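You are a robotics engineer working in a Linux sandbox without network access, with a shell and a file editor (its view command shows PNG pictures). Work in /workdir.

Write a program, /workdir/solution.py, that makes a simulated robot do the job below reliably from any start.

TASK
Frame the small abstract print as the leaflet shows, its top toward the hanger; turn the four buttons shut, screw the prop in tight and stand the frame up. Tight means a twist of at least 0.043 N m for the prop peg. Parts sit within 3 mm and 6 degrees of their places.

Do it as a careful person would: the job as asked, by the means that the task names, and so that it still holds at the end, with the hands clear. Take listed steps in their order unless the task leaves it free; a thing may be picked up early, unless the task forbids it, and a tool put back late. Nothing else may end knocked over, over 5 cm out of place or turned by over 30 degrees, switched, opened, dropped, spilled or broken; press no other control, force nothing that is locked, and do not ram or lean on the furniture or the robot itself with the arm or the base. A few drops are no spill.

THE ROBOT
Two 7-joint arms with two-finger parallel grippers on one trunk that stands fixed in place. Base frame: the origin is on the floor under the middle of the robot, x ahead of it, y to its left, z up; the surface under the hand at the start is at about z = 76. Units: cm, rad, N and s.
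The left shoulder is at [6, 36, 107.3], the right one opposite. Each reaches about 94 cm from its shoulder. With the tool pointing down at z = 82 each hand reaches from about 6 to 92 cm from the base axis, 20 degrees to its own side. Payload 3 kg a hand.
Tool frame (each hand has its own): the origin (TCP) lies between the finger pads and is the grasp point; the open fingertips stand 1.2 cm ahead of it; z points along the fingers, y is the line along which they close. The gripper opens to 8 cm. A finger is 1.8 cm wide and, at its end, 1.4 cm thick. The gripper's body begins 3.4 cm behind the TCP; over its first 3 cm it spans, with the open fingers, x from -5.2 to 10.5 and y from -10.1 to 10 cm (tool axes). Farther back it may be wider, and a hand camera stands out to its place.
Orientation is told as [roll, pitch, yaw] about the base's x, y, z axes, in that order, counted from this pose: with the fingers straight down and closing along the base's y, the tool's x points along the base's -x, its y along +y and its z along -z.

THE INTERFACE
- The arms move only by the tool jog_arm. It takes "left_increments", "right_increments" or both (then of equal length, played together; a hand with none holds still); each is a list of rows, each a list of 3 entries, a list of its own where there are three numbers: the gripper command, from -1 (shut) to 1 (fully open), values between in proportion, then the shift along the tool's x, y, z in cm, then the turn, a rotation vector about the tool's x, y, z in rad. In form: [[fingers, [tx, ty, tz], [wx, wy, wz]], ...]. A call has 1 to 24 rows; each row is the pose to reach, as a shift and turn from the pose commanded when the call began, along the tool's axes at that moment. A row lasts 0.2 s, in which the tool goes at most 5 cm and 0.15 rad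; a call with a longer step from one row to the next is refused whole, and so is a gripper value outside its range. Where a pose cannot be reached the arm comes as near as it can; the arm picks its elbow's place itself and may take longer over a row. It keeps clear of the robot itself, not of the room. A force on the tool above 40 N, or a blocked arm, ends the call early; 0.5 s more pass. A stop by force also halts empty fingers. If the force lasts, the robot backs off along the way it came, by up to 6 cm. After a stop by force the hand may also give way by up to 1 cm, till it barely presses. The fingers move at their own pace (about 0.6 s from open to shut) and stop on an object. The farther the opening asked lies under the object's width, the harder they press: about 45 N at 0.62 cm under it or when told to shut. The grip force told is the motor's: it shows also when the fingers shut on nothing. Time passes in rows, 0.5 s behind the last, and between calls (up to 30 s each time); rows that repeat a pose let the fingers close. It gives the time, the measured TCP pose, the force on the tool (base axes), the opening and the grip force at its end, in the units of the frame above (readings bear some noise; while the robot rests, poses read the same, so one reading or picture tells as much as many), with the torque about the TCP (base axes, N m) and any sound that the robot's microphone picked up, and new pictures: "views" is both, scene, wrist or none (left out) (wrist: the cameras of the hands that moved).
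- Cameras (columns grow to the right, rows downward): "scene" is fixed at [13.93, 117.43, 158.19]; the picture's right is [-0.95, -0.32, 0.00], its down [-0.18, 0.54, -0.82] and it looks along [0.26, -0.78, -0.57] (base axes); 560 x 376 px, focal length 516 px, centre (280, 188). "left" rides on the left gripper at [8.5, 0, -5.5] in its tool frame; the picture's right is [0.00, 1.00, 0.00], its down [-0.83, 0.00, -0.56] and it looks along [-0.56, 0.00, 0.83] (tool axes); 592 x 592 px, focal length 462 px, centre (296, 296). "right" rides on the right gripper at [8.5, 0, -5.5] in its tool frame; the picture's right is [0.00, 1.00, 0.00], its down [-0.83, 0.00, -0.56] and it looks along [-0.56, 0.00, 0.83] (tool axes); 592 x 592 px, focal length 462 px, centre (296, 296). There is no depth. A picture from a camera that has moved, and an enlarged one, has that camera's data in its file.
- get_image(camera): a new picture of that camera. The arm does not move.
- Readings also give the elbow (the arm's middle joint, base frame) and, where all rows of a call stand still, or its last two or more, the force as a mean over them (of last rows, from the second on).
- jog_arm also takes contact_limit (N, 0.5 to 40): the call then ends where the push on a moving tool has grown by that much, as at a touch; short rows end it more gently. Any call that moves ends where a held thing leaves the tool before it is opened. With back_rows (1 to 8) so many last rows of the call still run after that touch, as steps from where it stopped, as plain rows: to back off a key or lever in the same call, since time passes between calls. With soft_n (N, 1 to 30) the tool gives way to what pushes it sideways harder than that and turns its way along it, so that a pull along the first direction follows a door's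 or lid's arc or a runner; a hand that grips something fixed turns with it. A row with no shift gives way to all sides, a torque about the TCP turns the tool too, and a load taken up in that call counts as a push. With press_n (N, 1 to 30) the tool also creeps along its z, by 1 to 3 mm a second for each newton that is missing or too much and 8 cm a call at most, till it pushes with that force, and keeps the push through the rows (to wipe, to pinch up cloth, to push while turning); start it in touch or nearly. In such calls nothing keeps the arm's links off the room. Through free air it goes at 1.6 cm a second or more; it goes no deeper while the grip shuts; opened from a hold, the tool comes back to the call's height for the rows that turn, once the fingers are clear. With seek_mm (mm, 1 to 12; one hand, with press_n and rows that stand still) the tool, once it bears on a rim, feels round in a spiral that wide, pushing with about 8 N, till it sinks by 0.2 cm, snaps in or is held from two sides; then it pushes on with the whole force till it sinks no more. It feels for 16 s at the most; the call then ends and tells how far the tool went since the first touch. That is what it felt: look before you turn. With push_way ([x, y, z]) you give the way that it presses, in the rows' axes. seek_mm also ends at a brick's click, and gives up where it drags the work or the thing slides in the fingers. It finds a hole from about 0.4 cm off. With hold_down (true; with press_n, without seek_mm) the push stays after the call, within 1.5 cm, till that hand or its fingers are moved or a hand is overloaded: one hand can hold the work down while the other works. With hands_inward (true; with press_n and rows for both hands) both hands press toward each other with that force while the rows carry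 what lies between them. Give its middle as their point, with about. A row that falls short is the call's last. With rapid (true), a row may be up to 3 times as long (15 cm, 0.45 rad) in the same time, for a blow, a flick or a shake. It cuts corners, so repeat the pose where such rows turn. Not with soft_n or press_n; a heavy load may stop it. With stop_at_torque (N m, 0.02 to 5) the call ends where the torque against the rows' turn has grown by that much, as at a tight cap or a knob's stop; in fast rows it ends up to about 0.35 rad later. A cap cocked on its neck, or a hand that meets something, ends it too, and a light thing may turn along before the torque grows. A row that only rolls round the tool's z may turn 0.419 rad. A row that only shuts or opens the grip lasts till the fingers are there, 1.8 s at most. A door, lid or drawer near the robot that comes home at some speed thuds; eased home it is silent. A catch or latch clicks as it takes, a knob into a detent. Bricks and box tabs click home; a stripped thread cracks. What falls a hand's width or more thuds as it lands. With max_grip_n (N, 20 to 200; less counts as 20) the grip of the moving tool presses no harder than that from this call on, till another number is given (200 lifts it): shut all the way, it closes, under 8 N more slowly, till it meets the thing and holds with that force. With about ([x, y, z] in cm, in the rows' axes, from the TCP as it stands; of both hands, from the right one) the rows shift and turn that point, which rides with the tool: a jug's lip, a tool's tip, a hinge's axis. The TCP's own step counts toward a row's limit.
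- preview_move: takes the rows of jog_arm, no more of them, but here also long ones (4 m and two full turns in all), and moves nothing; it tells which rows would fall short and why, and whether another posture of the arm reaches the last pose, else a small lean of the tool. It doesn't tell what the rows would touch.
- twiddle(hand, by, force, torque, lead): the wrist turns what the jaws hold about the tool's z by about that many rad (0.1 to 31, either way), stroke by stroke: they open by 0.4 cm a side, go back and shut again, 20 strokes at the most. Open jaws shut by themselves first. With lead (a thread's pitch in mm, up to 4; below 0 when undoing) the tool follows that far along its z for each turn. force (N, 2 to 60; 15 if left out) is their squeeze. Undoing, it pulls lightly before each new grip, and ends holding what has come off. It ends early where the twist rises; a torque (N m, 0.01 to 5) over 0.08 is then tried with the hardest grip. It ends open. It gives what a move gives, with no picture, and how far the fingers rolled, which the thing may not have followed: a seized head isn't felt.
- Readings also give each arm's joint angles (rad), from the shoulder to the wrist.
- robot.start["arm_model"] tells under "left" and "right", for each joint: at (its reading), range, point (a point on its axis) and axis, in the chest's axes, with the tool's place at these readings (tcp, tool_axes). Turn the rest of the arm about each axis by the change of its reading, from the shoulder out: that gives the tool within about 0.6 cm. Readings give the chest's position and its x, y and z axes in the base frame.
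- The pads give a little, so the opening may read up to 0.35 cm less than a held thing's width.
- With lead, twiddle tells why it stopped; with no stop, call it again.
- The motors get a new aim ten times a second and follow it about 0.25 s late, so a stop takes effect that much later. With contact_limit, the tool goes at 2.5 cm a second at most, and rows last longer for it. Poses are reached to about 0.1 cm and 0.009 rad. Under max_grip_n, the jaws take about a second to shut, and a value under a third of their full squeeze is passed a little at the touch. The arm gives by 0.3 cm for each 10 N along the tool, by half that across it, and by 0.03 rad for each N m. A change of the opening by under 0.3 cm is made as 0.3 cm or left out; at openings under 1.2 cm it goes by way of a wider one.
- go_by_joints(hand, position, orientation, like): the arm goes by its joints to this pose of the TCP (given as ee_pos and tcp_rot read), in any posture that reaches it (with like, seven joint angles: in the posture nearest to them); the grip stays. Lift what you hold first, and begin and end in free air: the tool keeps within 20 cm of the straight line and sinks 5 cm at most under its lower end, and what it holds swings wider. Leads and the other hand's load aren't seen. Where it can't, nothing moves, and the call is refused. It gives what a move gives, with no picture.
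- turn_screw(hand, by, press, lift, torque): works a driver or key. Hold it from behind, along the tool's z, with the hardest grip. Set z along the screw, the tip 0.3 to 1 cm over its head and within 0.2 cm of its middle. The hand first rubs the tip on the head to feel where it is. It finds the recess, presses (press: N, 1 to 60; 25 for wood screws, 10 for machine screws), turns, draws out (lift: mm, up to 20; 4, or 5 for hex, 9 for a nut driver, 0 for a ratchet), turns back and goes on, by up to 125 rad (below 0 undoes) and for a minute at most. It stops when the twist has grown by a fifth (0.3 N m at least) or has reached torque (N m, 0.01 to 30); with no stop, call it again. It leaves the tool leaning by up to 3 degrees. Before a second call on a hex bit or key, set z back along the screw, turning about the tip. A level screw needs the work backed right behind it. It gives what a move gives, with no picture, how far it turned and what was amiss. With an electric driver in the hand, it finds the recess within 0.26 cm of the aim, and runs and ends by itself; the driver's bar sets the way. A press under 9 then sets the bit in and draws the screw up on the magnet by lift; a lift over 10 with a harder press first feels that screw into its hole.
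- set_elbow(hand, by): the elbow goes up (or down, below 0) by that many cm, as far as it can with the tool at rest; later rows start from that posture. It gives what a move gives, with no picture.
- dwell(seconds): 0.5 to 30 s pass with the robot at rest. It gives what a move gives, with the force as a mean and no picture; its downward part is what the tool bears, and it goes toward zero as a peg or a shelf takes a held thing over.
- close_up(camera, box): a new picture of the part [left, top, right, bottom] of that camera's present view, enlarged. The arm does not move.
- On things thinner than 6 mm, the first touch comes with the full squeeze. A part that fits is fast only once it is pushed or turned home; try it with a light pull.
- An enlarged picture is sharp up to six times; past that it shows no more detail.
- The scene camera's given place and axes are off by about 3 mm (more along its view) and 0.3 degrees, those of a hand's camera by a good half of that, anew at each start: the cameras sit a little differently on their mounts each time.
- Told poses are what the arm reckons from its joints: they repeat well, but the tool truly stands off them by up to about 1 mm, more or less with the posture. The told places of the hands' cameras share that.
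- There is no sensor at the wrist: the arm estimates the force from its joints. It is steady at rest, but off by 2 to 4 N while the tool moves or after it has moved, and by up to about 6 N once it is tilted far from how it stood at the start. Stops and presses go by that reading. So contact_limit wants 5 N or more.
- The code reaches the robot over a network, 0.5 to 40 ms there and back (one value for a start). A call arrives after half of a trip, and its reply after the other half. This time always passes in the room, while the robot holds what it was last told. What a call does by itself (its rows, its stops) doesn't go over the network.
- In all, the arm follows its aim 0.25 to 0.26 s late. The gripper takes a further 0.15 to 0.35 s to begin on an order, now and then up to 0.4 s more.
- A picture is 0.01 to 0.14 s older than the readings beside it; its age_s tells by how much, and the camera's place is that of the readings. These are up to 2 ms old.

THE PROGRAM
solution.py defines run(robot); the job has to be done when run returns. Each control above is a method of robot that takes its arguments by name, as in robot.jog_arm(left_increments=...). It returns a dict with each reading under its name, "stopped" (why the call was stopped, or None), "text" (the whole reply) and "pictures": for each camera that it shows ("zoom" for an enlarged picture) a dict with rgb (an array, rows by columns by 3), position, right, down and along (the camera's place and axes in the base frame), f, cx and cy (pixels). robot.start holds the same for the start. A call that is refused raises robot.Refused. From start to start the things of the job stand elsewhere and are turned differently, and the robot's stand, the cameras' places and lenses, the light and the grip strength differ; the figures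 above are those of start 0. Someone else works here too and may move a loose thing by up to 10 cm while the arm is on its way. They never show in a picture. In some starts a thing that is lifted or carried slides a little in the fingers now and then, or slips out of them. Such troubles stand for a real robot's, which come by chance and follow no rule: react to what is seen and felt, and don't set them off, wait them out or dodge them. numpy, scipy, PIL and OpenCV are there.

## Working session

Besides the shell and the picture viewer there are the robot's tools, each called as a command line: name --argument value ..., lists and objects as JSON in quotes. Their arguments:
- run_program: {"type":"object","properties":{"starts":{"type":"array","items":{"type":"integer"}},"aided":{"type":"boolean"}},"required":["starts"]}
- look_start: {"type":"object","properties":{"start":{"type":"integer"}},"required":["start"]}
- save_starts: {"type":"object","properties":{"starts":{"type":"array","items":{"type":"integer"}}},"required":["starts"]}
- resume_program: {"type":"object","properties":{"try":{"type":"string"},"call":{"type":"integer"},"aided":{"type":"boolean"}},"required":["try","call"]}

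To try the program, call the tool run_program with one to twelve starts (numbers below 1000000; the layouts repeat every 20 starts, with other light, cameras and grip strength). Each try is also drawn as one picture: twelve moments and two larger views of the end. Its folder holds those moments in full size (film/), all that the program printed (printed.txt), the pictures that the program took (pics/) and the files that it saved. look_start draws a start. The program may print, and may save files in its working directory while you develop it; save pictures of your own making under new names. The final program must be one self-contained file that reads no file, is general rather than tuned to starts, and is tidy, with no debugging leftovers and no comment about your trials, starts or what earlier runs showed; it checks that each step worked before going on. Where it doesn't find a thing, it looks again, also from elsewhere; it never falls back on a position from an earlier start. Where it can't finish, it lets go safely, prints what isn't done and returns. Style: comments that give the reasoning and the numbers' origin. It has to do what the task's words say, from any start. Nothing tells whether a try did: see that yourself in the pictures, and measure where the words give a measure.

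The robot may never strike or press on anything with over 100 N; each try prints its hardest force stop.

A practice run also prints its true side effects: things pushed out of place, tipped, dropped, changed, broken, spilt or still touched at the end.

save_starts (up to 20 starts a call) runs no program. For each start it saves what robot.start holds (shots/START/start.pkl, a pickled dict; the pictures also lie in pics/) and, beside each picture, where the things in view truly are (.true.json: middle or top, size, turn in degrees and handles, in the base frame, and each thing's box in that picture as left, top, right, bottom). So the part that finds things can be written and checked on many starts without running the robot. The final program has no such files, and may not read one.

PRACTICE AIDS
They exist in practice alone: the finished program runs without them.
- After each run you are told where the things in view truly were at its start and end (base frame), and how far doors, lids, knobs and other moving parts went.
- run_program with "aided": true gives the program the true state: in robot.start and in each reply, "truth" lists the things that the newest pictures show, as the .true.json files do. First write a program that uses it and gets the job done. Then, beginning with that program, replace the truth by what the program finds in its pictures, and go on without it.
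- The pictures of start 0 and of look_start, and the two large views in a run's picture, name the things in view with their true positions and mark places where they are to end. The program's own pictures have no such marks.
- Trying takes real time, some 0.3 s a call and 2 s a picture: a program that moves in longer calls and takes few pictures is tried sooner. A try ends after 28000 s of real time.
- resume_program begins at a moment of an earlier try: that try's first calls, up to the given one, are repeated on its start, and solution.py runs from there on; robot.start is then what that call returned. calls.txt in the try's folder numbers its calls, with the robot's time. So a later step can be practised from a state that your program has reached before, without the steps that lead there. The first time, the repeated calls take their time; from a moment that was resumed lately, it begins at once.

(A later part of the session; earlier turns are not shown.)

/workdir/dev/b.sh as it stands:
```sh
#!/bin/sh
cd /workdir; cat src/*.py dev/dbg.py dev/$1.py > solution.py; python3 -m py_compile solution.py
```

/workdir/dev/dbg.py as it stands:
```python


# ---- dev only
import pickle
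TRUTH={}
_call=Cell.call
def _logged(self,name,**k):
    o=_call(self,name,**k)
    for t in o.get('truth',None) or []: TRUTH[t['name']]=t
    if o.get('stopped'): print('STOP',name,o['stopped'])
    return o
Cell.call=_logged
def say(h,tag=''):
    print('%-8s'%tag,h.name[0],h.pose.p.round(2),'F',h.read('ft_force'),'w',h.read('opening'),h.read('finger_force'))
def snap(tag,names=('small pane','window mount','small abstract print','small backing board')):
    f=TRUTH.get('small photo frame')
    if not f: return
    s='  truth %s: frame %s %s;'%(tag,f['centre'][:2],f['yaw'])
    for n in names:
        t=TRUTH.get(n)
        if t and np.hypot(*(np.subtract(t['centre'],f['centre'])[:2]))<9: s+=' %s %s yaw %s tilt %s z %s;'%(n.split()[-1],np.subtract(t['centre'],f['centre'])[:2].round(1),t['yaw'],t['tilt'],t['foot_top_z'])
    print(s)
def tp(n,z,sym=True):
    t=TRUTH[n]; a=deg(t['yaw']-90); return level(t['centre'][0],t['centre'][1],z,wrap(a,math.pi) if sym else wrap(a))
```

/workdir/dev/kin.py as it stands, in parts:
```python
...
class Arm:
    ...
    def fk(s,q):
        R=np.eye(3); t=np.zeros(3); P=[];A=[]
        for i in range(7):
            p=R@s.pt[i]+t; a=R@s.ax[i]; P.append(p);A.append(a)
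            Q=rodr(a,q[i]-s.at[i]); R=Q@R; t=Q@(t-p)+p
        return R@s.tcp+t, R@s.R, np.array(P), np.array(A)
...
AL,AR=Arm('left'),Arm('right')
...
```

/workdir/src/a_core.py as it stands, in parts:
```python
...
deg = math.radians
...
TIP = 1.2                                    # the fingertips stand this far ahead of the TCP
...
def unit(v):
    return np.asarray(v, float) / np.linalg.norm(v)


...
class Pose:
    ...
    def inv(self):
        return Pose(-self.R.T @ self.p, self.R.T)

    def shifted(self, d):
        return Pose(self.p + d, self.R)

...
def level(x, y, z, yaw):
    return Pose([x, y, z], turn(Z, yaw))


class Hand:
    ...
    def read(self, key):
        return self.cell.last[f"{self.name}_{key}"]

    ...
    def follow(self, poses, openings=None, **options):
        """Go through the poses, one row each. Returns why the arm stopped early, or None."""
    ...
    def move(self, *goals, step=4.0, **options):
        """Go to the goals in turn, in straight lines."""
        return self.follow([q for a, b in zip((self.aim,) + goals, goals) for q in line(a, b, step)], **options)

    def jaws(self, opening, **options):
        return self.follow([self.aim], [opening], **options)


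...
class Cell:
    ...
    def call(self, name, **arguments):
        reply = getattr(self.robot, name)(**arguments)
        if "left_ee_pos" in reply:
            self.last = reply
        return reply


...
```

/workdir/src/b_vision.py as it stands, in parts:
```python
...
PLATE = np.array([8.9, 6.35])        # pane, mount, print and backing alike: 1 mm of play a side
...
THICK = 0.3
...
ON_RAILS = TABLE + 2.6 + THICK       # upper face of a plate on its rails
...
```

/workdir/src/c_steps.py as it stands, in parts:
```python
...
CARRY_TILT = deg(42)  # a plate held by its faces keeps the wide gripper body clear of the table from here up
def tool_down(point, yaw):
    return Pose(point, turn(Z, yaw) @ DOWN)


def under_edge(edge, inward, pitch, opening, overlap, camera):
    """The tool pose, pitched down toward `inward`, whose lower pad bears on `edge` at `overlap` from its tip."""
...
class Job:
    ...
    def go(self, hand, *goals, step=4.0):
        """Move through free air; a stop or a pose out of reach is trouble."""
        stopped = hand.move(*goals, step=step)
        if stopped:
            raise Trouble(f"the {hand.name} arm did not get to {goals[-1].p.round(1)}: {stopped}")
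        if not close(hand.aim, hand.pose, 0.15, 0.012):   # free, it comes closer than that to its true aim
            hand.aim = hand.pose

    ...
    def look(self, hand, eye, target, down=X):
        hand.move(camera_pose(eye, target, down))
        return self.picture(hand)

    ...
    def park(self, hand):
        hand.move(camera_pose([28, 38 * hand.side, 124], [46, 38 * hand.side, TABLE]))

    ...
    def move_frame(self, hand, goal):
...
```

run_program --starts '[0]' --aided true

```text
start 0: the program ran to its end; ended at 144 s after 97 calls; force stops 0; side effects: none; picture: runs/016_start0/film.png
truly, at the start (base frame, cm): small photo frame middle [51.3, 15.6, 77.1], turned 83.0 degrees; small pane middle [48.0, 50.0, 78.7], turned -90.0 degrees; window mount middle [48.0, 34.0, 78.7], turned -90.0 degrees; small abstract print middle [45.9, -6.7, 78.7], turned -89.0 degrees; small backing board middle [46.1, -22.7, 79.2], turned 91.0 degrees; prop peg middle [58.8, -14.5, 80.7], turned -89.0 degrees; spray bottle trigger middle [62.4, 58.6, 98.5], turned to -0.0 degrees (shut 0.0, open 20.0); spray bottle middle [63.0, 55.0, 89.5], turned -80.0 degrees; lower right turn button middle [56.1, 22.3, 78.6], turned to 0.0 degrees (shut 0.0, open 180.0); checked cloth middle [69.9, -23.2, 76.6], its own corners [[76.4, -27.8, 76.5], [78.1, -30.6, 76.3], [78.7, -30.0, 76.1], [70.2, -22.1, 77.0]], 26% lying open; dry-wipe marker middle [67.6, 44.6, 76.9], turned -108.0 degrees; sand abstract print middle [80.7, -8.3, 76.0], its own corners [[66.5, 3.1, 76.0], [65.2, -17.9, 76.0], [94.9, -19.6, 76.0], [96.1, 1.3, 76.0]], 100% lying open; kitten print middle [80.9, -8.1, 76.1], its own corners [[66.6, 3.1, 76.1], [65.5, -17.9, 76.1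], [95.1, -19.4, 76.1], [96.2, 1.6, 76.1]], 100% lying open; rust abstract print middle [81.1, -8.0, 76.1], its own corners [[66.7, 3.1, 76.1], [65.7, -17.9, 76.1], [95.4, -19.2, 76.1], [96.4, 1.8, 76.1]], 100% lying open; pane board middle [48.0, 42.0, 77.3], turned -90.0 degrees; marker cap middle [72.5, 43.0, 76.9], turned -108.0 degrees
truly, at the end (base frame, cm): small photo frame middle [59.3, 13.6, 77.1], turned 90.0 degrees; small pane middle [48.0, 46.3, 78.7], turned -91.0 degrees; window mount middle [48.0, 33.4, 78.7], turned -90.0 degrees; small abstract print middle [46.0, -8.8, 78.7], turned -89.0 degrees; small backing board middle [46.1, -22.7, 79.2], turned 91.0 degrees; prop peg middle [58.8, -14.5, 80.7], turned -89.0 degrees; upper left turn button middle [54.8, 6.4, 78.6], turned to 0.0 degrees (shut 0.0, open 180.0); print board middle [48.5, -14.7, 77.6], turned -89.0 degrees; lower left turn button middle [65.3, 6.4, 78.6], turned to 0.0 degrees (shut 0.0, open 180.0); upper right turn button middle [52.8, 20.8, 78.6], turned to 0.0 degrees (shut 0.0, open 180.0); lower right turn button middle [63.3, 20.8, 78.6], turned to 0.0 degrees (shut 0.0, open 180.0); checked cloth middle [69.9, -23.2, 76.6], its own corners [[76.4, -27.8, 76.5], [78.1, -30.6, 76.3], [78.7, -30.0, 76.1], [70.2, -22.1, 77.0]], 26% lying open; left table drawer middle [54.7, 29.0, 67.1], slid to 0.0 (shut 0.0, open 34.0); sand abstract print middle [80.7, -8.3, 76.0], its own corners [[66.5, 3.1, 76.0], [65.2, -17.9, 76.0], [94.9, -19.6, 76.0], [96.1, 1.3, 76.0]], 100% lying open; kitten print middle [80.9, -8.1, 76.1], its own corners [[66.6, 3.1, 76.1], [65.5, -17.9, 76.1], [95.1, -19.4, 76.1], [96.2, 1.6, 76.1]], 100% lying open; right table drawer middle [54.7,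 -28.3, 67.1], slid to 0.0 (shut 0.0, open 34.0)
truly, parts that move: spray bottle trigger turns from 0 (shut) to 20 (open) degrees: -0 at the start, -0 to -0 on the way, -0 at the end; lower right turn button turns from 0 (shut) to 180 (open) degrees: 0 at the start, 0 to 0 on the way, 0 at the end; upper right turn button turns from 0 (shut) to 180 (open) degrees: 0 at the start, 0 to 0 on the way, 0 at the end; left table drawer slides from 0 (shut) to 340 (open) mm: 0 at the start, 0 to 0 on the way, 0 at the end; upper left turn button turns from 0 (shut) to 180 (open) degrees: 0 at the start, 0 to 0 on the way, 0 at the end; lower left turn button turns from 0 (shut) to 180 (open) degrees: 0 at the start, 0 to 0 on the way, 0 at the end; right table drawer slides from 0 (shut) to 340 (open) mm: 0 at the start, 0 to 0 on the way, 0 at the end
shut     l [48.01 54.   81.78] F [0.9, -0.9, 0.9] w 0.42 44.6
RES  pane 38   w 0.21 tilt 37 ov 0.60 c [48.  46.6 84.9] yaw -90.0
   after [ 0.  -0.6  0. ] 0
shut     l [48.04 53.36 81.75] F [1.3, -1.9, 0.4] w 0.32 45.3
RES  pane 38   w 0.21 tilt 38 ov 0.29 c [47.9 45.8 84.6] yaw -90.0
   after [-0.1 -0.9  0. ] 0
shut     l [47.91 52.85 81.63] F [-0.8, -1.3, 2.5] w 0.42 45.4
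RES  pane 42   w 0.21 tilt 42 ov 0.50 c [47.9 45.2 84.5] yaw -90.0
   after [ 0.  -0.9  0. ] 0
shut     l [47.98 52.68 81.39] F [1.6, 0.2, 0.8] w 0.29 45.2
RES  pane 46   w 0.21 tilt 46 ov 0.17 c [48.  44.6 83.9] yaw -90.0
STOP jog_arm stopped in row 10 (left hand): the held thing left the tool; the commanded pose is now the measured one
   after [ 0.  -3.7  0. ] 0
shut     l [45.77 -2.84 81.83] F [0.2, -2.6, 4.5] w 0.44 44.7
RES print 38   w 0.21 tilt 38 ov 0.78 c [ 45.9 -10.   84.9] yaw -89.0
   after [ 0.  -0.4  0. ] 0
shut     l [45.72 -3.22 81.83] F [2.4, -2.2, 2.1] w 0.44 45.3
RES print 38   w 0.21 tilt 38 ov 0.89 c [ 45.9 -10.3  85. ] yaw -89.0
   after [ 0.  -0.4  0. ] 0
shut     l [45.77 -3.45 81.71] F [-0.1, -2.3, 2.6] w 0.48 45.3
RES print 42   w 0.21 tilt 42 ov 0.72 c [ 45.9 -10.9  84.7] yaw -89.0
   after [ 0.  -0.8  0. ] 0
shut     l [45.83 -4.05 81.54] F [0.8, -2.6, 4.2] w 0.59 45.4
RES print 46   w 0.21 tilt 46 ov 0.82 c [ 45.9 -11.7  84.4] yaw -89.0
STOP jog_arm stopped in row 11 (left hand): the held thing left the tool; the commanded pose is now the measured one
   after [ 0.1 -2.1  0. ] 0
```

```bash
cd /workdir; cat > dev/d5.py <<'E'
def st(j,h,name,tag):
    o=j.cell.call('get_image',camera=h.name)
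    t=TRUTH[name]; p=h.pose; c=np.array(t['centre']); a=math.asin((t['foot_top_z'][1]-t['foot_top_z'][0]-0.3*math.cos(deg(t['tilt'])))/12.7)
    u=unit(p.R[:,2]*[1,1,0]); e=c-6.35*(u*math.cos(a)-Z*math.sin(a))-0.15*(u*math.sin(a)+Z*math.cos(a))
    q=p.inv()(e)
    print('%s[w%.2f t%d ov%.2f Fz%.0f]'%(tag,h.read('opening'),t['tilt'],1.2-q[2],h.read('ft_force')[2]),end=' ')
def trial(j,name,camera,mode,home,pitch=deg(39),overlap=1.5):
    hand=L=j.left
    plate=tp(name,ON_RAILS)
    inward = -plate.R[:, 1]
    under = under_edge(plate([0, PLATE[1], -THICK - 0.06]), inward, pitch, 8, overlap, camera)
    back = -under.R[:, 2]
    hand.asked = 8
    j.go(hand, under.shifted(back * 3 + Z * 8), under.shifted(back * 3))
    hand.follow([under.shifted(back * d) for d in (2, 1.2, 0.6, 0.2, 0)]); st(j,L,name,mode)
    pivot = plate([0, -5, -THICK])
    up = under.R[:, 1] * np.sign(under.R[2, 1])
    rise = (pivot - under.p) @ up
    if mode=='A': hand.jaws(0,max_grip_n=200)
    if mode=='D': hand.jaws(0,max_grip_n=20)
    if mode=='B': hand.jaws(2,max_grip_n=200); st(j,L,name,''); hand.jaws(0)
    if mode=='C': hand.follow([under.shifted(up*rise*s) for s in (0,0,0.2,0.4,0.6,0.8)],[0]*6,max_grip_n=200)
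    if mode=='E':
        hand.follow([under.shifted(up*rise*s) for s in (0,0,0,0.3,0.6,0.8,0.8)],[2,2,2,2,2,0,0],max_grip_n=200)
    st(j,L,name,'')
    hand.move(under.shifted(up * rise), under.shifted(up * rise + Z * 5), step=1)
    st(j,L,name,'')
    if L.read('opening')>0.1:
        d=(home.p-plate.p)*[1,1,0]+plate.R[:,1]*2.4
        L.move(under.shifted(up*rise+d),under.shifted(d+Z*0.3),step=1)
    L.jaws(8)
    L.move(L.aim.shifted(-under.R[:,2]*3),step=1)
    L.move(L.aim.shifted(Z*10)); j.cell.call('get_image',camera='left')
    now=tp(name,ON_RAILS); print('after',(now.p-home.p).round(1)[1])
    return np.linalg.norm(now.p-home.p)<2.6 and TRUTH[name]['tilt']<2
def run(robot):
    j=Job(robot); L,R=j.left,j.right
    j.park(R); j.look(L,[28,33,128],[46,33,78])
    pane=tp('small pane',ON_RAILS)
    j.park(L)
    for mode in 'ABCDEACE':
        if not trial(j,'small pane',-X,mode,pane): break
E
sh dev/b.sh d5
```

```text
(no output)
```

run_program --starts '[0]' --aided true

```text
start 0: the program ran to its end; ended at 63 s after 53 calls; force stops 0; side effects: none; picture: runs/017_start0/film.png
truly, at the start (base frame, cm): small photo frame middle [51.3, 15.6, 77.1], turned 83.0 degrees; small pane middle [48.0, 50.0, 78.7], turned -90.0 degrees; window mount middle [48.0, 34.0, 78.7], turned -90.0 degrees; small abstract print middle [45.9, -6.7, 78.7], turned -89.0 degrees; small backing board middle [46.1, -22.7, 79.2], turned 91.0 degrees; prop peg middle [58.8, -14.5, 80.7], turned -89.0 degrees; spray bottle trigger middle [62.4, 58.6, 98.5], turned to -0.0 degrees (shut 0.0, open 20.0); spray bottle middle [63.0, 55.0, 89.5], turned -80.0 degrees; lower right turn button middle [56.1, 22.3, 78.6], turned to 0.0 degrees (shut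 0.0, open 180.0); checked cloth middle [69.9, -23.2, 76.6], its own corners [[76.4, -27.8, 76.5], [78.1, -30.6, 76.3], [78.7, -30.0, 76.1], [70.2, -22.1, 77.0]], 26% lying open; dry-wipe marker middle [67.6, 44.6, 76.9], turned -108.0 degrees; sand abstract print middle [80.7, -8.3, 76.0], its own corners [[66.5, 3.1, 76.0], [65.2, -17.9, 76.0], [94.9, -19.6, 76.0], [96.1, 1.3, 76.0]], 100% lying open; kitten print middle [80.9, -8.1, 76.1], its own corners [[66.6, 3.1, 76.1], [65.5, -17.9, 76.1], [95.1, -19.4, 76.1], [96.2, 1.6, 76.1]], 100% lying open; rust abstract print middle [81.1, -8.0, 76.1], its own corners [[66.7, 3.1, 76.1], [65.7, -17.9, 76.1], [95.4, -19.2, 76.1], [96.4, 1.8, 76.1]], 100% lying open; pane board middle [48.0, 42.0, 77.3], turned -90.0 degrees; marker cap middle [72.5, 43.0, 76.9], turned -108.0 degrees
truly, at the end (base frame, cm): small photo frame middle [51.3, 15.6, 77.1], turned 83.0 degrees; small pane middle [47.9, 45.7, 78.8], turned -90.0 degrees; window mount middle [48.0, 34.0, 78.9], turned -90.0 degrees; small abstract print middle [45.9, -6.7, 78.7], turned -89.0 degrees; small backing board middle [46.1, -22.7, 79.2], turned 91.0 degrees; prop peg middle [58.8, -14.5, 80.7], turned -89.0 degrees; spray bottle middle [63.0, 55.0, 89.5], turned -80.0 degrees; pane board middle [48.0, 42.0, 77.3], turned -90.0 degrees; dry-wipe marker middle [67.6, 44.6, 76.9], turned -108.0 degrees; marker cap middle [72.5, 43.0, 76.9], turned -108.0 degrees; upper right turn button middle [45.7, 23.5, 78.6], turned to 0.0 degrees (shut 0.0, open 180.0); tumbler middle [78.0, 46.0, 80.6], turned -90.0 degrees; lower right turn button middle [56.1, 22.3, 78.6], turned to 0.0 degrees (shut 0.0, open 180.0); left table drawer middle [54.7, 29.0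, 67.1], slid to 0.0 (shut 0.0, open 34.0)
truly, parts that move: spray bottle trigger turns from 0 (shut) to 20 (open) degrees: -0 at the start, -0 to -0 on the way, -0 at the end; lower right turn button turns from 0 (shut) to 180 (open) degrees: 0 at the start, 0 to 0 on the way, 0 at the end; upper right turn button turns from 0 (shut) to 180 (open) degrees: 0 at the start, 0 to 0 on the way, 0 at the end; left table drawer slides from 0 (shut) to 340 (open) mm: 0 at the start, 0 to 0 on the way, 0 at the end; upper left turn button turns from 0 (shut) to 180 (open) degrees: 0 at the start, 0 to 0 on the way, 0 at the end
A[w7.98 t0 ov1.25 Fz2] [w0.42 t15 ov0.45 Fz1] [w0.21 t39 ov0.49 Fz-3] after -0.7
B[w7.98 t0 ov1.25 Fz4] [w1.97 t11 ov0.40 Fz-1] [w0.40 t17 ov0.49 Fz3] [w0.21 t39 ov0.45 Fz-3] after -0.7
C[w7.98 t0 ov1.31 Fz3] [w0.21 t29 ov0.18 Fz-0] [w0.21 t40 ov0.18 Fz-3] after -1.0
D[w7.98 t0 ov1.26 Fz3] [w0.08 t0 ov-1.05 Fz-2] [w0.08 t0 ov-4.23 Fz-2] after -4.3
```

```bash
cd /workdir; cat > dev/d5.py <<'E'
def st(j,h,name,tag):
    o=j.cell.call('get_image',camera=h.name)
    t=TRUTH[name]; p=h.pose; c=np.array(t['centre']); a=math.asin((t['foot_top_z'][1]-t['foot_top_z'][0]-0.3*math.cos(deg(t['tilt'])))/12.7)
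    u=unit(p.R[:,2]*[1,1,0]); e=c-6.35*(u*math.cos(a)-Z*math.sin(a))-0.15*(u*math.sin(a)+Z*math.cos(a))
    q=p.inv()(e)
    print('%s[w%.2f t%d ov%.2f Fz%.0f]'%(tag,h.read('opening'),t['tilt'],1.2-q[2],h.read('ft_force')[2]),end=' ')
def drag(j,name,home):
    L=j.left; now=tp(name,ON_RAILS); d=(home.p-now.p)*[1,1,0]
    if np.linalg.norm(d)<0.8: return
    g=tool_down(now.p+Z*(TIP-0.22),0); L.asked=0
    j.go(L,g.shifted(Z*8),g.shifted(Z*1)); L.move(g,step=0.4); L.move(g.shifted(d),step=1); L.move(L.aim.shifted(Z*12))
    j.cell.call('get_image',camera='left'); print('   dragged',(tp(name,ON_RAILS).p-home.p).round(1),TRUTH[name]['yaw'])
def trial(j,name,camera,mode,home):
    hand=L=j.left
    plate=tp(name,ON_RAILS)
    inward = -plate.R[:, 1]; edge=plate([0, PLATE[1], -THICK]); pivot = edge+inward*11.35
    arc=lambda tilt: pivot + 11.35 * (Z * math.sin(tilt) - inward * math.cos(tilt))
    if mode[0]=='R':
        under = under_edge(edge-Z*0.1, inward, deg(39), 8, 1.45, camera)
        back = -under.R[:, 2]; hand.asked = 8
        j.go(hand, under.shifted(back * 3 + Z * 8), under.shifted(back * 3))
        hand.follow([under.shifted(back * d) for d in (2, 1.2, 0.6, 0.2, 0)]); st(j,L,name,mode)
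        a=under_edge(edge+Z*1.7, inward, deg(25), 8, 1.45, camera)
        if mode=='R1': hand.follow([a,a,a],[0,0,0],max_grip_n=200,rapid=True)
        if mode=='R2':
            b=under_edge(edge+Z*2.8, inward, deg(16), 8, 1.45, camera)
            hand.follow([b,b],[8,8],rapid=True); st(j,L,name,'')
            hand.follow([b.shifted(Z*s) for s in (0,0,0.3,0.6)],[0]*4,max_grip_n=200)
        st(j,L,name,'')
    else:
        pitch=deg(55); up = inward * math.sin(pitch) + Z * math.cos(pitch); ov=1.4
        gap=lambda s: ov*math.tan(s)+THICK/math.cos(s)
        wide = gap(pitch) + 0.7
        start = under_edge(edge - up * 0.45, inward, pitch, wide, ov, camera)
        hand.asked = wide
        j.go(hand, start.shifted(Z * 9))
        hand.follow([start.shifted(Z * h) for h in (6, 3, 1.5, 0.8, 0.3, 0)]); st(j,L,name,mode)
        if mode=='P1': hand.jaws(wide-0.7,max_grip_n=200); hand.jaws(wide-1.2)
        hand.jaws(0,max_grip_n=200); st(j,L,name,'')
        def rolled(s):
            tilt, now = CARRY_TILT * s, pitch + (CARRY_TILT - pitch) * s
            return under_edge(arc(tilt), inward, now, gap(now - tilt), ov, camera)
        if mode=='P1':
            for part in np.split(np.arange(1, 19) / 18, 3): hand.follow([rolled(s) for s in part]); st(j,L,name,'')
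        else: hand.follow([rolled(s) for s in np.arange(1,11)/10])
    hand.move(hand.aim.shifted(Z*5),step=1.5)
    st(j,L,name,'')
    if L.read('opening')>0.15:
        e=edge+(home.p-plate.p)*[1,1,0]
        a=under_edge(e+Z*3.6+inward*0.6,inward,deg(36),0.3,1.0,camera)
        L.move(a.shifted(Z*6),step=2); L.move(a,step=1)
        L.jaws(8)
    L.move(L.aim.shifted(-L.aim.R[:,2]*3),step=1)
    L.move(L.aim.shifted(Z*10)); j.cell.call('get_image',camera='left')
    now=tp(name,ON_RAILS); print('after',(now.p-home.p).round(1)[1])
    if TRUTH[name]['tilt']>2: return False
    drag(j,name,home); return True
def run(robot):
    j=Job(robot); L,R=j.left,j.right
    j.park(R); j.look(L,[28,33,128],[46,33,78])
    pane=tp('small pane',ON_RAILS)
    j.park(L)
    for mode in ('R1','P1','R2','P2')*2:
        if not trial(j,'small pane',-X,mode,pane): break
E
sh dev/b.sh d5
```

```text
(no output)
```

run_program --starts '[0]' --aided true

```text
start 0: the program ran to its end; ended at 146 s after 142 calls; force stops 0; side effects: none; picture: runs/018_start0/film.png
truly, at the start (base frame, cm): small photo frame middle [51.3, 15.6, 77.1], turned 83.0 degrees; small pane middle [48.0, 50.0, 78.7], turned -90.0 degrees; window mount middle [48.0, 34.0, 78.7], turned -90.0 degrees; small abstract print middle [45.9, -6.7, 78.7], turned -89.0 degrees; small backing board middle [46.1, -22.7, 79.2], turned 91.0 degrees; prop peg middle [58.8, -14.5, 80.7], turned -89.0 degrees; spray bottle trigger middle [62.4, 58.6, 98.5], turned to -0.0 degrees (shut 0.0, open 20.0); spray bottle middle [63.0, 55.0, 89.5], turned -80.0 degrees; lower right turn button middle [56.1, 22.3, 78.6], turned to 0.0 degrees (shut 0.0, open 180.0); checked cloth middle [69.9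, -23.2, 76.6], its own corners [[76.4, -27.8, 76.5], [78.1, -30.6, 76.3], [78.7, -30.0, 76.1], [70.2, -22.1, 77.0]], 26% lying open; dry-wipe marker middle [67.6, 44.6, 76.9], turned -108.0 degrees; sand abstract print middle [80.7, -8.3, 76.0], its own corners [[66.5, 3.1, 76.0], [65.2, -17.9, 76.0], [94.9, -19.6, 76.0], [96.1, 1.3, 76.0]], 100% lying open; kitten print middle [80.9, -8.1, 76.1], its own corners [[66.6, 3.1, 76.1], [65.5, -17.9, 76.1], [95.1, -19.4, 76.1], [96.2, 1.6, 76.1]], 100% lying open; rust abstract print middle [81.1, -8.0, 76.1], its own corners [[66.7, 3.1, 76.1], [65.7, -17.9, 76.1], [95.4, -19.2, 76.1], [96.4, 1.8, 76.1]], 100% lying open; pane board middle [48.0, 42.0, 77.3], turned -90.0 degrees; marker cap middle [72.5, 43.0, 76.9], turned -108.0 degrees
truly, at the end (base frame, cm): small photo frame middle [51.3, 15.6, 77.1], turned 83.0 degrees; small pane middle [48.4, 50.4, 78.7], turned -82.0 degrees; window mount middle [48.2, 32.3, 78.7], turned -91.0 degrees; small abstract print middle [45.9, -6.7, 78.7], turned -89.0 degrees; small backing board middle [46.1, -22.7, 79.2], turned 91.0 degrees; prop peg middle [58.8, -14.5, 80.7], turned -89.0 degrees; spray bottle trigger middle [62.4, 58.6, 98.5], turned to -0.0 degrees (shut 0.0, open 20.0); spray bottle middle [63.0, 55.0, 89.5], turned -80.0 degrees; pane board middle [48.0, 40.2, 77.3], turned -90.0 degrees; dry-wipe marker middle [67.6, 44.6, 76.9], turned -108.0 degrees; marker cap middle [72.5, 43.0, 76.9], turned -108.0 degrees; tumbler middle [78.0, 46.0, 80.6], turned -90.0 degrees; upper right turn button middle [45.7, 23.5, 78.6], turned to 0.0 degrees (shut 0.0, open 180.0); lower right turn button middle [56.1, 22.3, 78.6], turned to 0.0 degrees (shut 0.0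, open 180.0)
truly, parts that move: spray bottle trigger turns from 0 (shut) to 20 (open) degrees: -0 at the start, -0 to -0 on the way, -0 at the end; lower right turn button turns from 0 (shut) to 180 (open) degrees: 0 at the start, 0 to 0 on the way, 0 at the end; upper right turn button turns from 0 (shut) to 180 (open) degrees: 0 at the start, 0 to 0 on the way, 0 at the end; left table drawer slides from 0 (shut) to 340 (open) mm: 0 at the start, 0 to 0 on the way, 0 at the end; upper left turn button turns from 0 (shut) to 180 (open) degrees: 0 at the start, 0 to 0 on the way, 0 at the end
R1[w7.98 t0 ov1.24 Fz5] [w0.00 t0 ov-2.55 Fz-2] [w0.00 t0 ov-4.65 Fz-2] after -3.5
   dragged [ 0.1 -0.1  0. ] -89.0
P1[w3.19 t35 ov5.73 Fz20] [w0.00 t36 ov6.00 Fz5] [w0.00 t0 ov-1.02 Fz-1] [w0.00 t0 ov-2.12 Fz-0] [w0.00 t0 ov-2.19 Fz-1] [w0.00 t0 ov-5.55 Fz-1] after -1.3
   dragged [ 0.  -0.1  0. ] -87.0
R2[w7.96 t0 ov1.52 Fz-1] [w7.96 t12 ov0.43 Fz-2] [w0.00 t0 ov-1.64 Fz-2] [w0.00 t0 ov-3.10 Fz-1] after -2.4
   dragged [0. 0. 0.] -88.0
P2[w3.19 t35 ov5.73 Fz4] [w0.00 t36 ov5.82 Fz2] [w0.00 t0 ov-3.80 Fz0] after 1.5
   dragged [0.1 0.1 0. ] -87.0
R1[w7.96 t0 ov1.53 Fz-2] [w0.23 t24 ov0.91 Fz-4] [w0.23 t25 ov0.82 Fz-2] after -0.1
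P1[w3.25 t35 ov5.72 Fz0] [w0.00 t35 ov5.72 Fz1] [w0.00 t0 ov0.21 Fz-2] [w0.00 t0 ov-0.70 Fz-3] [w0.00 t0 ov-0.57 Fz-2] [w0.00 t0 ov-3.92 Fz-0] after 1.2
   dragged [0.1 0.1 0. ] -87.0
R2[w7.98 t0 ov1.50 Fz-1] [w7.98 t12 ov0.57 Fz-2] [w0.21 t20 ov0.16 Fz-2] [w0.21 t20 ov0.13 Fz-2] after -1.3
   dragged [0.1 0.  0. ] -85.0
P2[w3.19 t35 ov5.83 Fz-1] [w0.00 t34 ov5.82 Fz-2] [w0.00 t0 ov-4.71 Fz-1] after 0.4
```

```bash
cd /workdir; python3 - <<'E'
s=open('dev/d5.py').read()
s=s.replace("pitch=deg(55);","pitch=deg(56);").replace("ov=1.4\n","ov=1.15\n").replace("edge - up * 0.45","edge - up * 0.35")
s=s.replace("""        j.go(hand, start.shifted(Z * 9))
        hand.follow([start.shifted(Z * h) for h in (6, 3, 1.5, 0.8, 0.3, 0)]); st(j,L,name,mode)
        if mode=='P1': hand.jaws(wide-0.7,max_grip_n=200); hand.jaws(wide-1.2)
""","""        back=-start.R[:,2]
        j.go(hand, start.shifted(back*3+Z * 8),start.shifted(back*3))
        hand.follow([start.shifted(back * h) for h in (2,1.2,0.6,0.2, 0)]); st(j,L,name,mode)
        if mode!='P2': hand.jaws(wide-0.7,max_grip_n=200); hand.jaws(wide-1.1)
""").replace("('R1','P1','R2','P2')*2","('P1','P2','P3')*2").replace("deg(36),0.3,1.0","deg(38),0.3,1.0").replace("e+Z*3.6+inward*0.6","e+Z*3.8+inward*0.9")
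open('dev/d5.py','w').write(s)
E
sh dev/b.sh d5
```

```text
(no output)
```

run_program --starts '[0]' --aided true

```text
start 0: the program ran to its end; ended at 118 s after 106 calls; force stops 0; side effects: none; picture: runs/019_start0/film.png
truly, at the start (base frame, cm): small photo frame middle [51.3, 15.6, 77.1], turned 83.0 degrees; small pane middle [48.0, 50.0, 78.7], turned -90.0 degrees; window mount middle [48.0, 34.0, 78.7], turned -90.0 degrees; small abstract print middle [45.9, -6.7, 78.7], turned -89.0 degrees; small backing board middle [46.1, -22.7, 79.2], turned 91.0 degrees; prop peg middle [58.8, -14.5, 80.7], turned -89.0 degrees; spray bottle trigger middle [62.4, 58.6, 98.5], turned to -0.0 degrees (shut 0.0, open 20.0); spray bottle middle [63.0, 55.0, 89.5], turned -80.0 degrees; lower right turn button middle [56.1, 22.3, 78.6], turned to 0.0 degrees (shut 0.0, open 180.0); checked cloth middle [69.9, -23.2, 76.6], its own corners [[76.4, -27.8, 76.5], [78.1, -30.6, 76.3], [78.7, -30.0, 76.1], [70.2, -22.1, 77.0]], 26% lying open; dry-wipe marker middle [67.6, 44.6, 76.9], turned -108.0 degrees; sand abstract print middle [80.7, -8.3, 76.0], its own corners [[66.5, 3.1, 76.0], [65.2, -17.9, 76.0], [94.9, -19.6, 76.0], [96.1, 1.3, 76.0]], 100% lying open; kitten print middle [80.9, -8.1, 76.1], its own corners [[66.6, 3.1, 76.1], [65.5, -17.9, 76.1], [95.1, -19.4, 76.1], [96.2, 1.6, 76.1]], 100% lying open; rust abstract print middle [81.1, -8.0, 76.1], its own corners [[66.7, 3.1, 76.1], [65.7, -17.9, 76.1], [95.4, -19.2, 76.1], [96.4, 1.8, 76.1]], 100% lying open; pane board middle [48.0, 42.0, 77.3], turned -90.0 degrees; marker cap middle [72.5, 43.0, 76.9], turned -108.0 degrees
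truly, at the end (base frame, cm): small photo frame middle [51.3, 15.6, 77.1], turned 83.0 degrees; small pane middle [48.1, 49.3, 78.7], turned -89.0 degrees; window mount middle [48.0, 34.1, 78.7], turned -90.0 degrees; small abstract print middle [45.9, -6.7, 78.7], turned -89.0 degrees; small backing board middle [46.1, -22.7, 79.2], turned 91.0 degrees; prop peg middle [58.8, -14.5, 80.7], turned -89.0 degrees; spray bottle trigger middle [62.4, 58.6, 98.5], turned to -0.0 degrees (shut 0.0, open 20.0); spray bottle middle [63.0, 55.0, 89.5], turned -80.0 degrees; pane board middle [48.0, 42.1, 77.3], turned -90.0 degrees; dry-wipe marker middle [67.6, 44.6, 76.9], turned -108.0 degrees; marker cap middle [72.5, 43.0, 76.9], turned -108.0 degrees; tumbler middle [78.0, 46.0, 80.6], turned -90.0 degrees; upper right turn button middle [45.7, 23.5, 78.6], turned to 0.0 degrees (shut 0.0, open 180.0); lower right turn button middle [56.1, 22.3, 78.6], turned to 0.0 degrees (shut 0.0, open 180.0); left table drawer middle [54.7, 29.0, 67.1], slid to 0.0 (shut 0.0, open 34.0); desk lamp middle [86.6, 52.5, 98.8], turned -78.0 degrees
truly, parts that move: spray bottle trigger turns from 0 (shut) to 20 (open) degrees: -0 at the start, -0 to -0 on the way, -0 at the end; lower right turn button turns from 0 (shut) to 180 (open) degrees: 0 at the start, 0 to 0 on the way, 0 at the end; upper right turn button turns from 0 (shut) to 180 (open) degrees: 0 at the start, 0 to 0 on the way, 0 at the end; left table drawer slides from 0 (shut) to 340 (open) mm: 0 at the start, 0 to 0 on the way, 0 at the end; upper left turn button turns from 0 (shut) to 180 (open) degrees: 0 at the start, 0 to 0 on the way, 0 at the end
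P1[w2.94 t0 ov1.08 Fz-0] [w1.83 t1 ov1.13 Fz8] [w1.03 t15 ov1.07 Fz4] [w0.53 t29 ov1.07 Fz0] [w0.23 t42 ov1.12 Fz-4] [w0.23 t42 ov1.09 Fz-2] after -0.8
P2[w2.94 t0 ov1.07 Fz-0] [w1.81 t2 ov1.09 Fz7] [w0.23 t42 ov1.08 Fz-2] after -0.6
P3[w2.98 t0 ov1.06 Fz1] [w1.78 t2 ov1.09 Fz8] [w0.23 t42 ov1.05 Fz-2] after -0.6
P1[w2.94 t0 ov1.01 Fz-3] [w1.78 t2 ov1.04 Fz7] [w0.99 t16 ov1.07 Fz5] [w0.48 t30 ov1.06 Fz1] [w0.23 t42 ov1.06 Fz-2] [w0.23 t42 ov1.05 Fz-2] after -0.5
P2[w2.94 t0 ov1.08 Fz-1] [w1.81 t2 ov1.09 Fz5] [w0.23 t42 ov1.04 Fz-4] after -0.6
P3[w2.90 t0 ov1.06 Fz-2] [w1.78 t2 ov1.06 Fz8] [w0.23 t42 ov1.08 Fz-3] after -0.7
```

```bash
cd /workdir; python3 - <<'E'
s=open('dev/d5.py').read()
s=s.replace("def trial(j,name,camera,mode,home):","def trial(j,name,camera,pd,home,mode='P2'):").replace("pitch=deg(56);","pitch=deg(pd);").replace("st(j,L,name,mode)\n        if mode!=","print(name[-5:],pd,end=' ')\n        if mode!=")
s=s.replace("        back=-start.R[:,2]\n","        back=-start.R[:,2]\n        if camera @ X > 0 and hand.aim.R[0, 0] < 0.3: j.go(hand, tool_down(start.p + Z * 16, -math.pi / 2))\n")
s=s[:s.index("def run(")]+'''def run(robot):
    j=Job(robot); L,R=j.left,j.right
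    j.park(R); j.look(R,[28,-17,128],[46,-17,78]); j.look(L,[28,33,128],[46,33,78]); j.park(R)
    j.frame=tp('small photo frame',78.2,False)
    pane,mount,prt,back=[tp(n,ON_RAILS) for n in('small pane','window mount','small abstract print','small backing board')]
    global say; say=lambda h,t: 0
    j.move_frame(L,level(max(39,prt.p[0]),(prt.p[1]+mount.p[1])/2,78.2,0))
    j.park(L)
    for pitch in (56,60,64):
        if not trial(j,'small pane',-X,pitch,pane): break
    j.park(L)
    j.move_frame(L,level(prt.p[0]+13.5,(prt.p[1]+mount.p[1])/2,78.2,0))
    for pitch in (66,66,70,74):
        if not trial(j,'small abstract print',X,pitch,prt): break
'''
open('dev/d5.py','w').write(s)
E
sh dev/b.sh d5
```

```text
(no output)
```

run_program --starts '[0,13]' --aided true

```text
start 0: the program ran to its end; ended at 205 s after 133 calls; force stops 1, the hardest at 40 N; side effects: none; picture: runs/020_start0/film.png
truly, at the start (base frame, cm): small photo frame middle [51.3, 15.6, 77.1], turned 83.0 degrees; small pane middle [48.0, 50.0, 78.7], turned -90.0 degrees; window mount middle [48.0, 34.0, 78.7], turned -90.0 degrees; small abstract print middle [45.9, -6.7, 78.7], turned -89.0 degrees; small backing board middle [46.1, -22.7, 79.2], turned 91.0 degrees; prop peg middle [58.8, -14.5, 80.7], turned -89.0 degrees; spray bottle trigger middle [62.4, 58.6, 98.5], turned to -0.0 degrees (shut 0.0, open 20.0); spray bottle middle [63.0, 55.0, 89.5], turned -80.0 degrees; lower right turn button middle [56.1, 22.3, 78.6], turned to 0.0 degrees (shut 0.0, open 180.0); checked cloth middle [69.9, -23.2, 76.6], its own corners [[76.4, -27.8, 76.5], [78.1, -30.6, 76.3], [78.7, -30.0, 76.1], [70.2, -22.1, 77.0]], 26% lying open; dry-wipe marker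 middle [67.6, 44.6, 76.9], turned -108.0 degrees; sand abstract print middle [80.7, -8.3, 76.0], its own corners [[66.5, 3.1, 76.0], [65.2, -17.9, 76.0], [94.9, -19.6, 76.0], [96.1, 1.3, 76.0]], 100% lying open; kitten print middle [80.9, -8.1, 76.1], its own corners [[66.6, 3.1, 76.1], [65.5, -17.9, 76.1], [95.1, -19.4, 76.1], [96.2, 1.6, 76.1]], 100% lying open; rust abstract print middle [81.1, -8.0, 76.1], its own corners [[66.7, 3.1, 76.1], [65.7, -17.9, 76.1], [95.4, -19.2, 76.1], [96.4, 1.8, 76.1]], 100% lying open; pane board middle [48.0, 42.0, 77.3], turned -90.0 degrees; marker cap middle [72.5, 43.0, 76.9], turned -108.0 degrees
truly, at the end (base frame, cm): small photo frame middle [59.3, 13.5, 77.1], turned 90.0 degrees; small pane middle [48.1, 49.4, 78.7], turned -90.0 degrees; window mount middle [48.0, 34.0, 78.7], turned -90.0 degrees; small abstract print middle [46.0, -6.5, 78.7], turned -86.0 degrees; small backing board middle [46.3, -24.0, 79.2], turned 92.0 degrees; prop peg middle [58.9, -15.8, 80.7], turned -88.0 degrees; upper left turn button middle [54.8, 6.3, 78.6], turned to 0.0 degrees (shut 0.0, open 180.0); print board middle [48.6, -16.0, 77.6], turned -88.0 degrees; upper right turn button middle [52.8, 20.7, 78.6], turned to 0.0 degrees (shut 0.0, open 180.0); lower right turn button middle [63.3, 20.7, 78.6], turned to 0.0 degrees (shut 0.0, open 180.0); checked cloth middle [69.9, -23.2, 76.6], its own corners [[76.4, -27.8, 76.5], [78.1, -30.6, 76.3], [78.7, -30.0, 76.1], [70.2, -22.1, 77.0]], 26% lying open; left table drawer middle [54.7, 29.0, 67.1], slid to 0.0 (shut 0.0, open 34.0); sand abstract print middle [80.7, -8.3, 76.0], its own corners [[66.5, 3.1, 76.0], [65.2, -17.9, 76.0], [94.9, -19.6, 76.0], [96.1, 1.3, 76.0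]], 100% lying open; kitten print middle [80.9, -8.1, 76.1], its own corners [[66.6, 3.1, 76.1], [65.5, -17.9, 76.1], [95.1, -19.4, 76.1], [96.2, 1.6, 76.1]], 100% lying open; rust abstract print middle [81.1, -8.0, 76.1], its own corners [[66.7, 3.1, 76.1], [65.7, -17.9, 76.1], [95.4, -19.2, 76.1], [96.4, 1.8, 76.1]], 100% lying open; right table drawer middle [54.7, -28.3, 67.1], slid to 0.0 (shut 0.0, open 34.0)
truly, parts that move: spray bottle trigger turns from 0 (shut) to 20 (open) degrees: -0 at the start, -0 to -0 on the way, -0 at the end; lower right turn button turns from 0 (shut) to 180 (open) degrees: 0 at the start, 0 to 0 on the way, 0 at the end; upper right turn button turns from 0 (shut) to 180 (open) degrees: 0 at the start, 0 to 0 on the way, 0 at the end; left table drawer slides from 0 (shut) to 340 (open) mm: 0 at the start, 0 to 0 on the way, 0 at the end; upper left turn button turns from 0 (shut) to 180 (open) degrees: 0 at the start, 0 to 0 on the way, 0 at the end; lower left turn button turns from 0 (shut) to 180 (open) degrees: 0 at the start, 0 to 0 on the way, 0 at the end; right table drawer slides from 0 (shut) to 340 (open) mm: 0 at the start, 0 to 0 on the way, 0 at the end
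 pane 56 [w1.81 t2 ov1.06 Fz6] [w0.23 t42 ov1.11 Fz-3] after -0.8
   dragged [0.1 0.  0. ] -90.0
 pane 60 [w2.10 t2 ov1.04 Fz7] [w0.23 t42 ov1.17 Fz-2] after -0.4
 pane 64 [w2.44 t3 ov1.16 Fz10] [w0.23 t41 ov1.14 Fz-3] after -0.6
print 66 STOP jog_arm stopped in row 1 (left hand): the force on the tool passed its limit at 40 N (the readings are from after the stop); the commanded pose is now the measured one
[w1.24 t0 ov-0.34 Fz1] [w0.00 t0 ov-6.18 Fz0] after -1.8
   dragged [ 0.1 -0.1  0. ] -87.0
print 66 [w0.00 t0 ov-0.30 Fz13] [w0.00 t0 ov-6.07 Fz-1] after -1.8
   dragged [ 0.  -0.2  0. ] -87.0
print 70 [w2.62 t5 ov1.13 Fz13] [w0.00 t0 ov-6.24 Fz-2] after -2.1
   dragged [ 0.1 -0.1  0. ] -86.0
print 74 [w2.88 t6 ov1.14 Fz15] [w0.21 t45 ov1.10 Fz-2] after 0.2

start 13: the program crashed; ended at 133 s after 80 calls; force stops 0; side effects: none; picture: runs/020_start13/film.png
truly, at the start (base frame, cm): small photo frame middle [35.8, 12.1, 77.1], turned 75.0 degrees; small pane middle [32.1, 48.4, 78.7], turned -91.0 degrees; window mount middle [32.0, 32.4, 78.7], turned -91.0 degrees; small abstract print middle [31.6, -12.6, 78.7], turned -90.0 degrees; small backing board middle [31.5, -28.6, 79.2], turned 90.0 degrees; prop peg middle [44.4, -20.7, 80.7], turned -90.0 degrees; spray bottle trigger middle [47.4, 53.6, 98.5], turned to -0.0 degrees (shut 0.0, open 20.0); spray bottle middle [48.0, 50.0, 89.5], turned -80.0 degrees; lower left turn button middle [39.8, 3.6, 78.6], turned to 0.0 degrees (shut 0.0, open 180.0); dry-wipe marker middle [52.6, 39.6, 76.9], turned -108.0 degrees; marker cap middle [57.5, 38.0, 76.9], turned -108.0 degrees; tumbler middle [63.0, 41.0, 80.6], turned -90.0 degrees; upper left turn button middle [29.6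, 6.3, 78.6], turned to 0.0 degrees (shut 0.0, open 180.0); lower right turn button middle [41.5, 18.1, 78.6], turned to 0.0 degrees (shut 0.0, open 180.0); print board middle [34.1, -20.7, 77.6], turned -90.0 degrees; pane board middle [32.1, 40.4, 77.3], turned -91.0 degrees
truly, at the end (base frame, cm): small pane middle [32.1, 47.7, 78.7], turned -91.0 degrees; window mount middle [32.0, 32.4, 78.7], turned -91.0 degrees; small abstract print middle [31.6, -14.5, 78.7], turned -90.0 degrees; small backing board middle [31.5, -28.6, 79.2], turned 90.0 degrees; prop peg middle [44.3, -20.7, 80.7], turned -90.0 degrees; print board middle [34.1, -20.7, 77.6], turned -90.0 degrees; checked cloth middle [54.9, -28.2, 76.6], its own corners [[61.4, -32.8, 76.5], [63.1, -35.6, 76.3], [63.7, -35.0, 76.1], [55.2, -27.1, 77.0]], 26% lying open; sand abstract print middle [65.7, -13.3, 76.0], its own corners [[51.5, -1.9, 76.0], [50.2, -22.9, 76.0], [79.9, -24.6, 76.0], [81.1, -3.7, 76.0]], 100% lying open; kitten print middle [65.9, -13.1, 76.1], its own corners [[51.6, -1.9, 76.1], [50.5, -22.9, 76.1], [80.1, -24.4, 76.1], [81.2, -3.4, 76.1]], 100% lying open; rust abstract print middle [66.1, -13.0, 76.1], its own corners [[51.7, -1.9, 76.1], [50.7, -22.9, 76.1], [80.4, -24.2, 76.1], [81.4, -3.2, 76.1]], 100% lying open; left table drawer middle [39.7, 24.0, 67.1], slid to 0.0 (shut 0.0, open 34.0)
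truly, parts that move: spray bottle trigger turns from 0 (shut) to 20 (open) degrees: -0 at the start, -0 to -0 on the way, -0 at the end; lower left turn button turns from 0 (shut) to 180 (open) degrees: 0 at the start, 0 to 0 on the way, 0 at the end; upper left turn button turns from 0 (shut) to 180 (open) degrees: 0 at the start, 0 to 0 on the way, 0 at the end; lower right turn button turns from 0 (shut) to 180 (open) degrees: 0 at the start, 0 to 0 on the way, 0 at the end; upper right turn button turns from 0 (shut) to 180 (open) degrees: 0 at the start, 0 to 0 on the way, 0 at the end; left table drawer slides from 0 (shut) to 340 (open) mm: 0 at the start, 0 to 0 on the way, 0 at the end
 pane 56 [w1.78 t2 ov1.10 Fz8] [w0.23 t42 ov1.10 Fz-1] after -1.0
   dragged [ 0.  -0.1  0. ] -91.0
 pane 60 [w2.09 t2 ov1.07 Fz10] [w0.23 t42 ov1.18 Fz0] after -0.6
 pane 64 [w2.34 t2 ov1.08 Fz12] [w0.23 t42 ov1.14 Fz-1] after -0.7
print 66 [w0.00 t0 ov-0.27 Fz14] [w0.00 t0 ov-6.18 Fz0] after -1.9
Traceback (most recent call last):
  File "solution.py", line 625, in run
    if not trial(j,'small abstract print',X,pitch,prt): break
           ~~~~~^^^^^^^^^^^^^^^^^^^^^^^^^^^^^^^^^^^^^^
  File "solution.py", line 611, in trial
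    drag(j,name,home); return True
    ~~~~^^^^^^^^^^^^^
  File "solution.py", line 563, in drag
    j.go(L,g.shifted(Z*8),g.shifted(Z*1)); L.move(g,step=0.4); L.move(g.shifted(d),step=1); L.move(L.aim.shifted(Z*12))
    ~~~~^^^^^^^^^^^^^^^^^^^^^^^^^^^^^^^^^
  File "solution.py", line 363, in go
    raise Trouble(f"the {hand.name} arm did not get to {goals[-1].p.round(1)}: {stopped}")
<run_path>.Trouble: the left arm did not get to [ 31.6 -14.5  80.9]: out of reach
```

```bash
cd /workdir; python3 - <<'E'
import sys; sys.path.insert(0,'/workdir/dev')
from kin import *
print(AL.rg.T, AR.rg.T)
print(AL.pt.round(1),AL.fk(AL.at)[2].round(1))
E
tail -20 runs/020_start13/calls.txt | cut -c1-200
```

```text
[[-2.86234 -1.72788 -2.86234  0.10472 -2.86234 -0.57596 -3.64774]
 [ 2.86234  1.72788  2.86234  3.03687  2.86234  3.12414  2.07694]] [[-2.86234 -1.72788 -2.86234  0.10472 -2.86234 -0.57596 -3.64774]
 [ 2.86234  1.72788  2.86234  3.03687  2.86234  3.12414  2.07694]]
[[  6.   36.  107.3]
 [  6.   36.  107.3]
 [  7.1  36.  138.9]
 [ 15.3  35.8 138.6]
 [ 51.2  34.9 122.6]
 [ 51.2  34.9 122.6]
 [ 60.   34.7 112. ]] [[  6.   36.  107.3]
 [  6.   36.  107.3]
 [  7.1  36.  138.9]
 [ 15.3  35.8 138.6]
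 [ 51.2  34.9 122.6]
 [ 51.2  34.9 122.6]
 [ 60.   34.7 112. ]]
61 102.4 s jog_arm
62 103.9 s jog_arm
63 105.0 s jog_arm
64 105.7 s jog_arm
65 108.2 s jog_arm
66 108.9 s jog_arm
67 109.8 s jog_arm
68 111.0 s jog_arm
69 112.7 s jog_arm
70 116.2 s jog_arm
71 117.7 s jog_arm
72 119.0 s jog_arm
73 119.0 s get_image
74 122.3 s jog_arm
75 123.7 s jog_arm
76 123.7 s get_image
77 125.0 s jog_arm
78 126.2 s jog_arm
79 126.2 s get_image
80 133.4 s jog_arm
```

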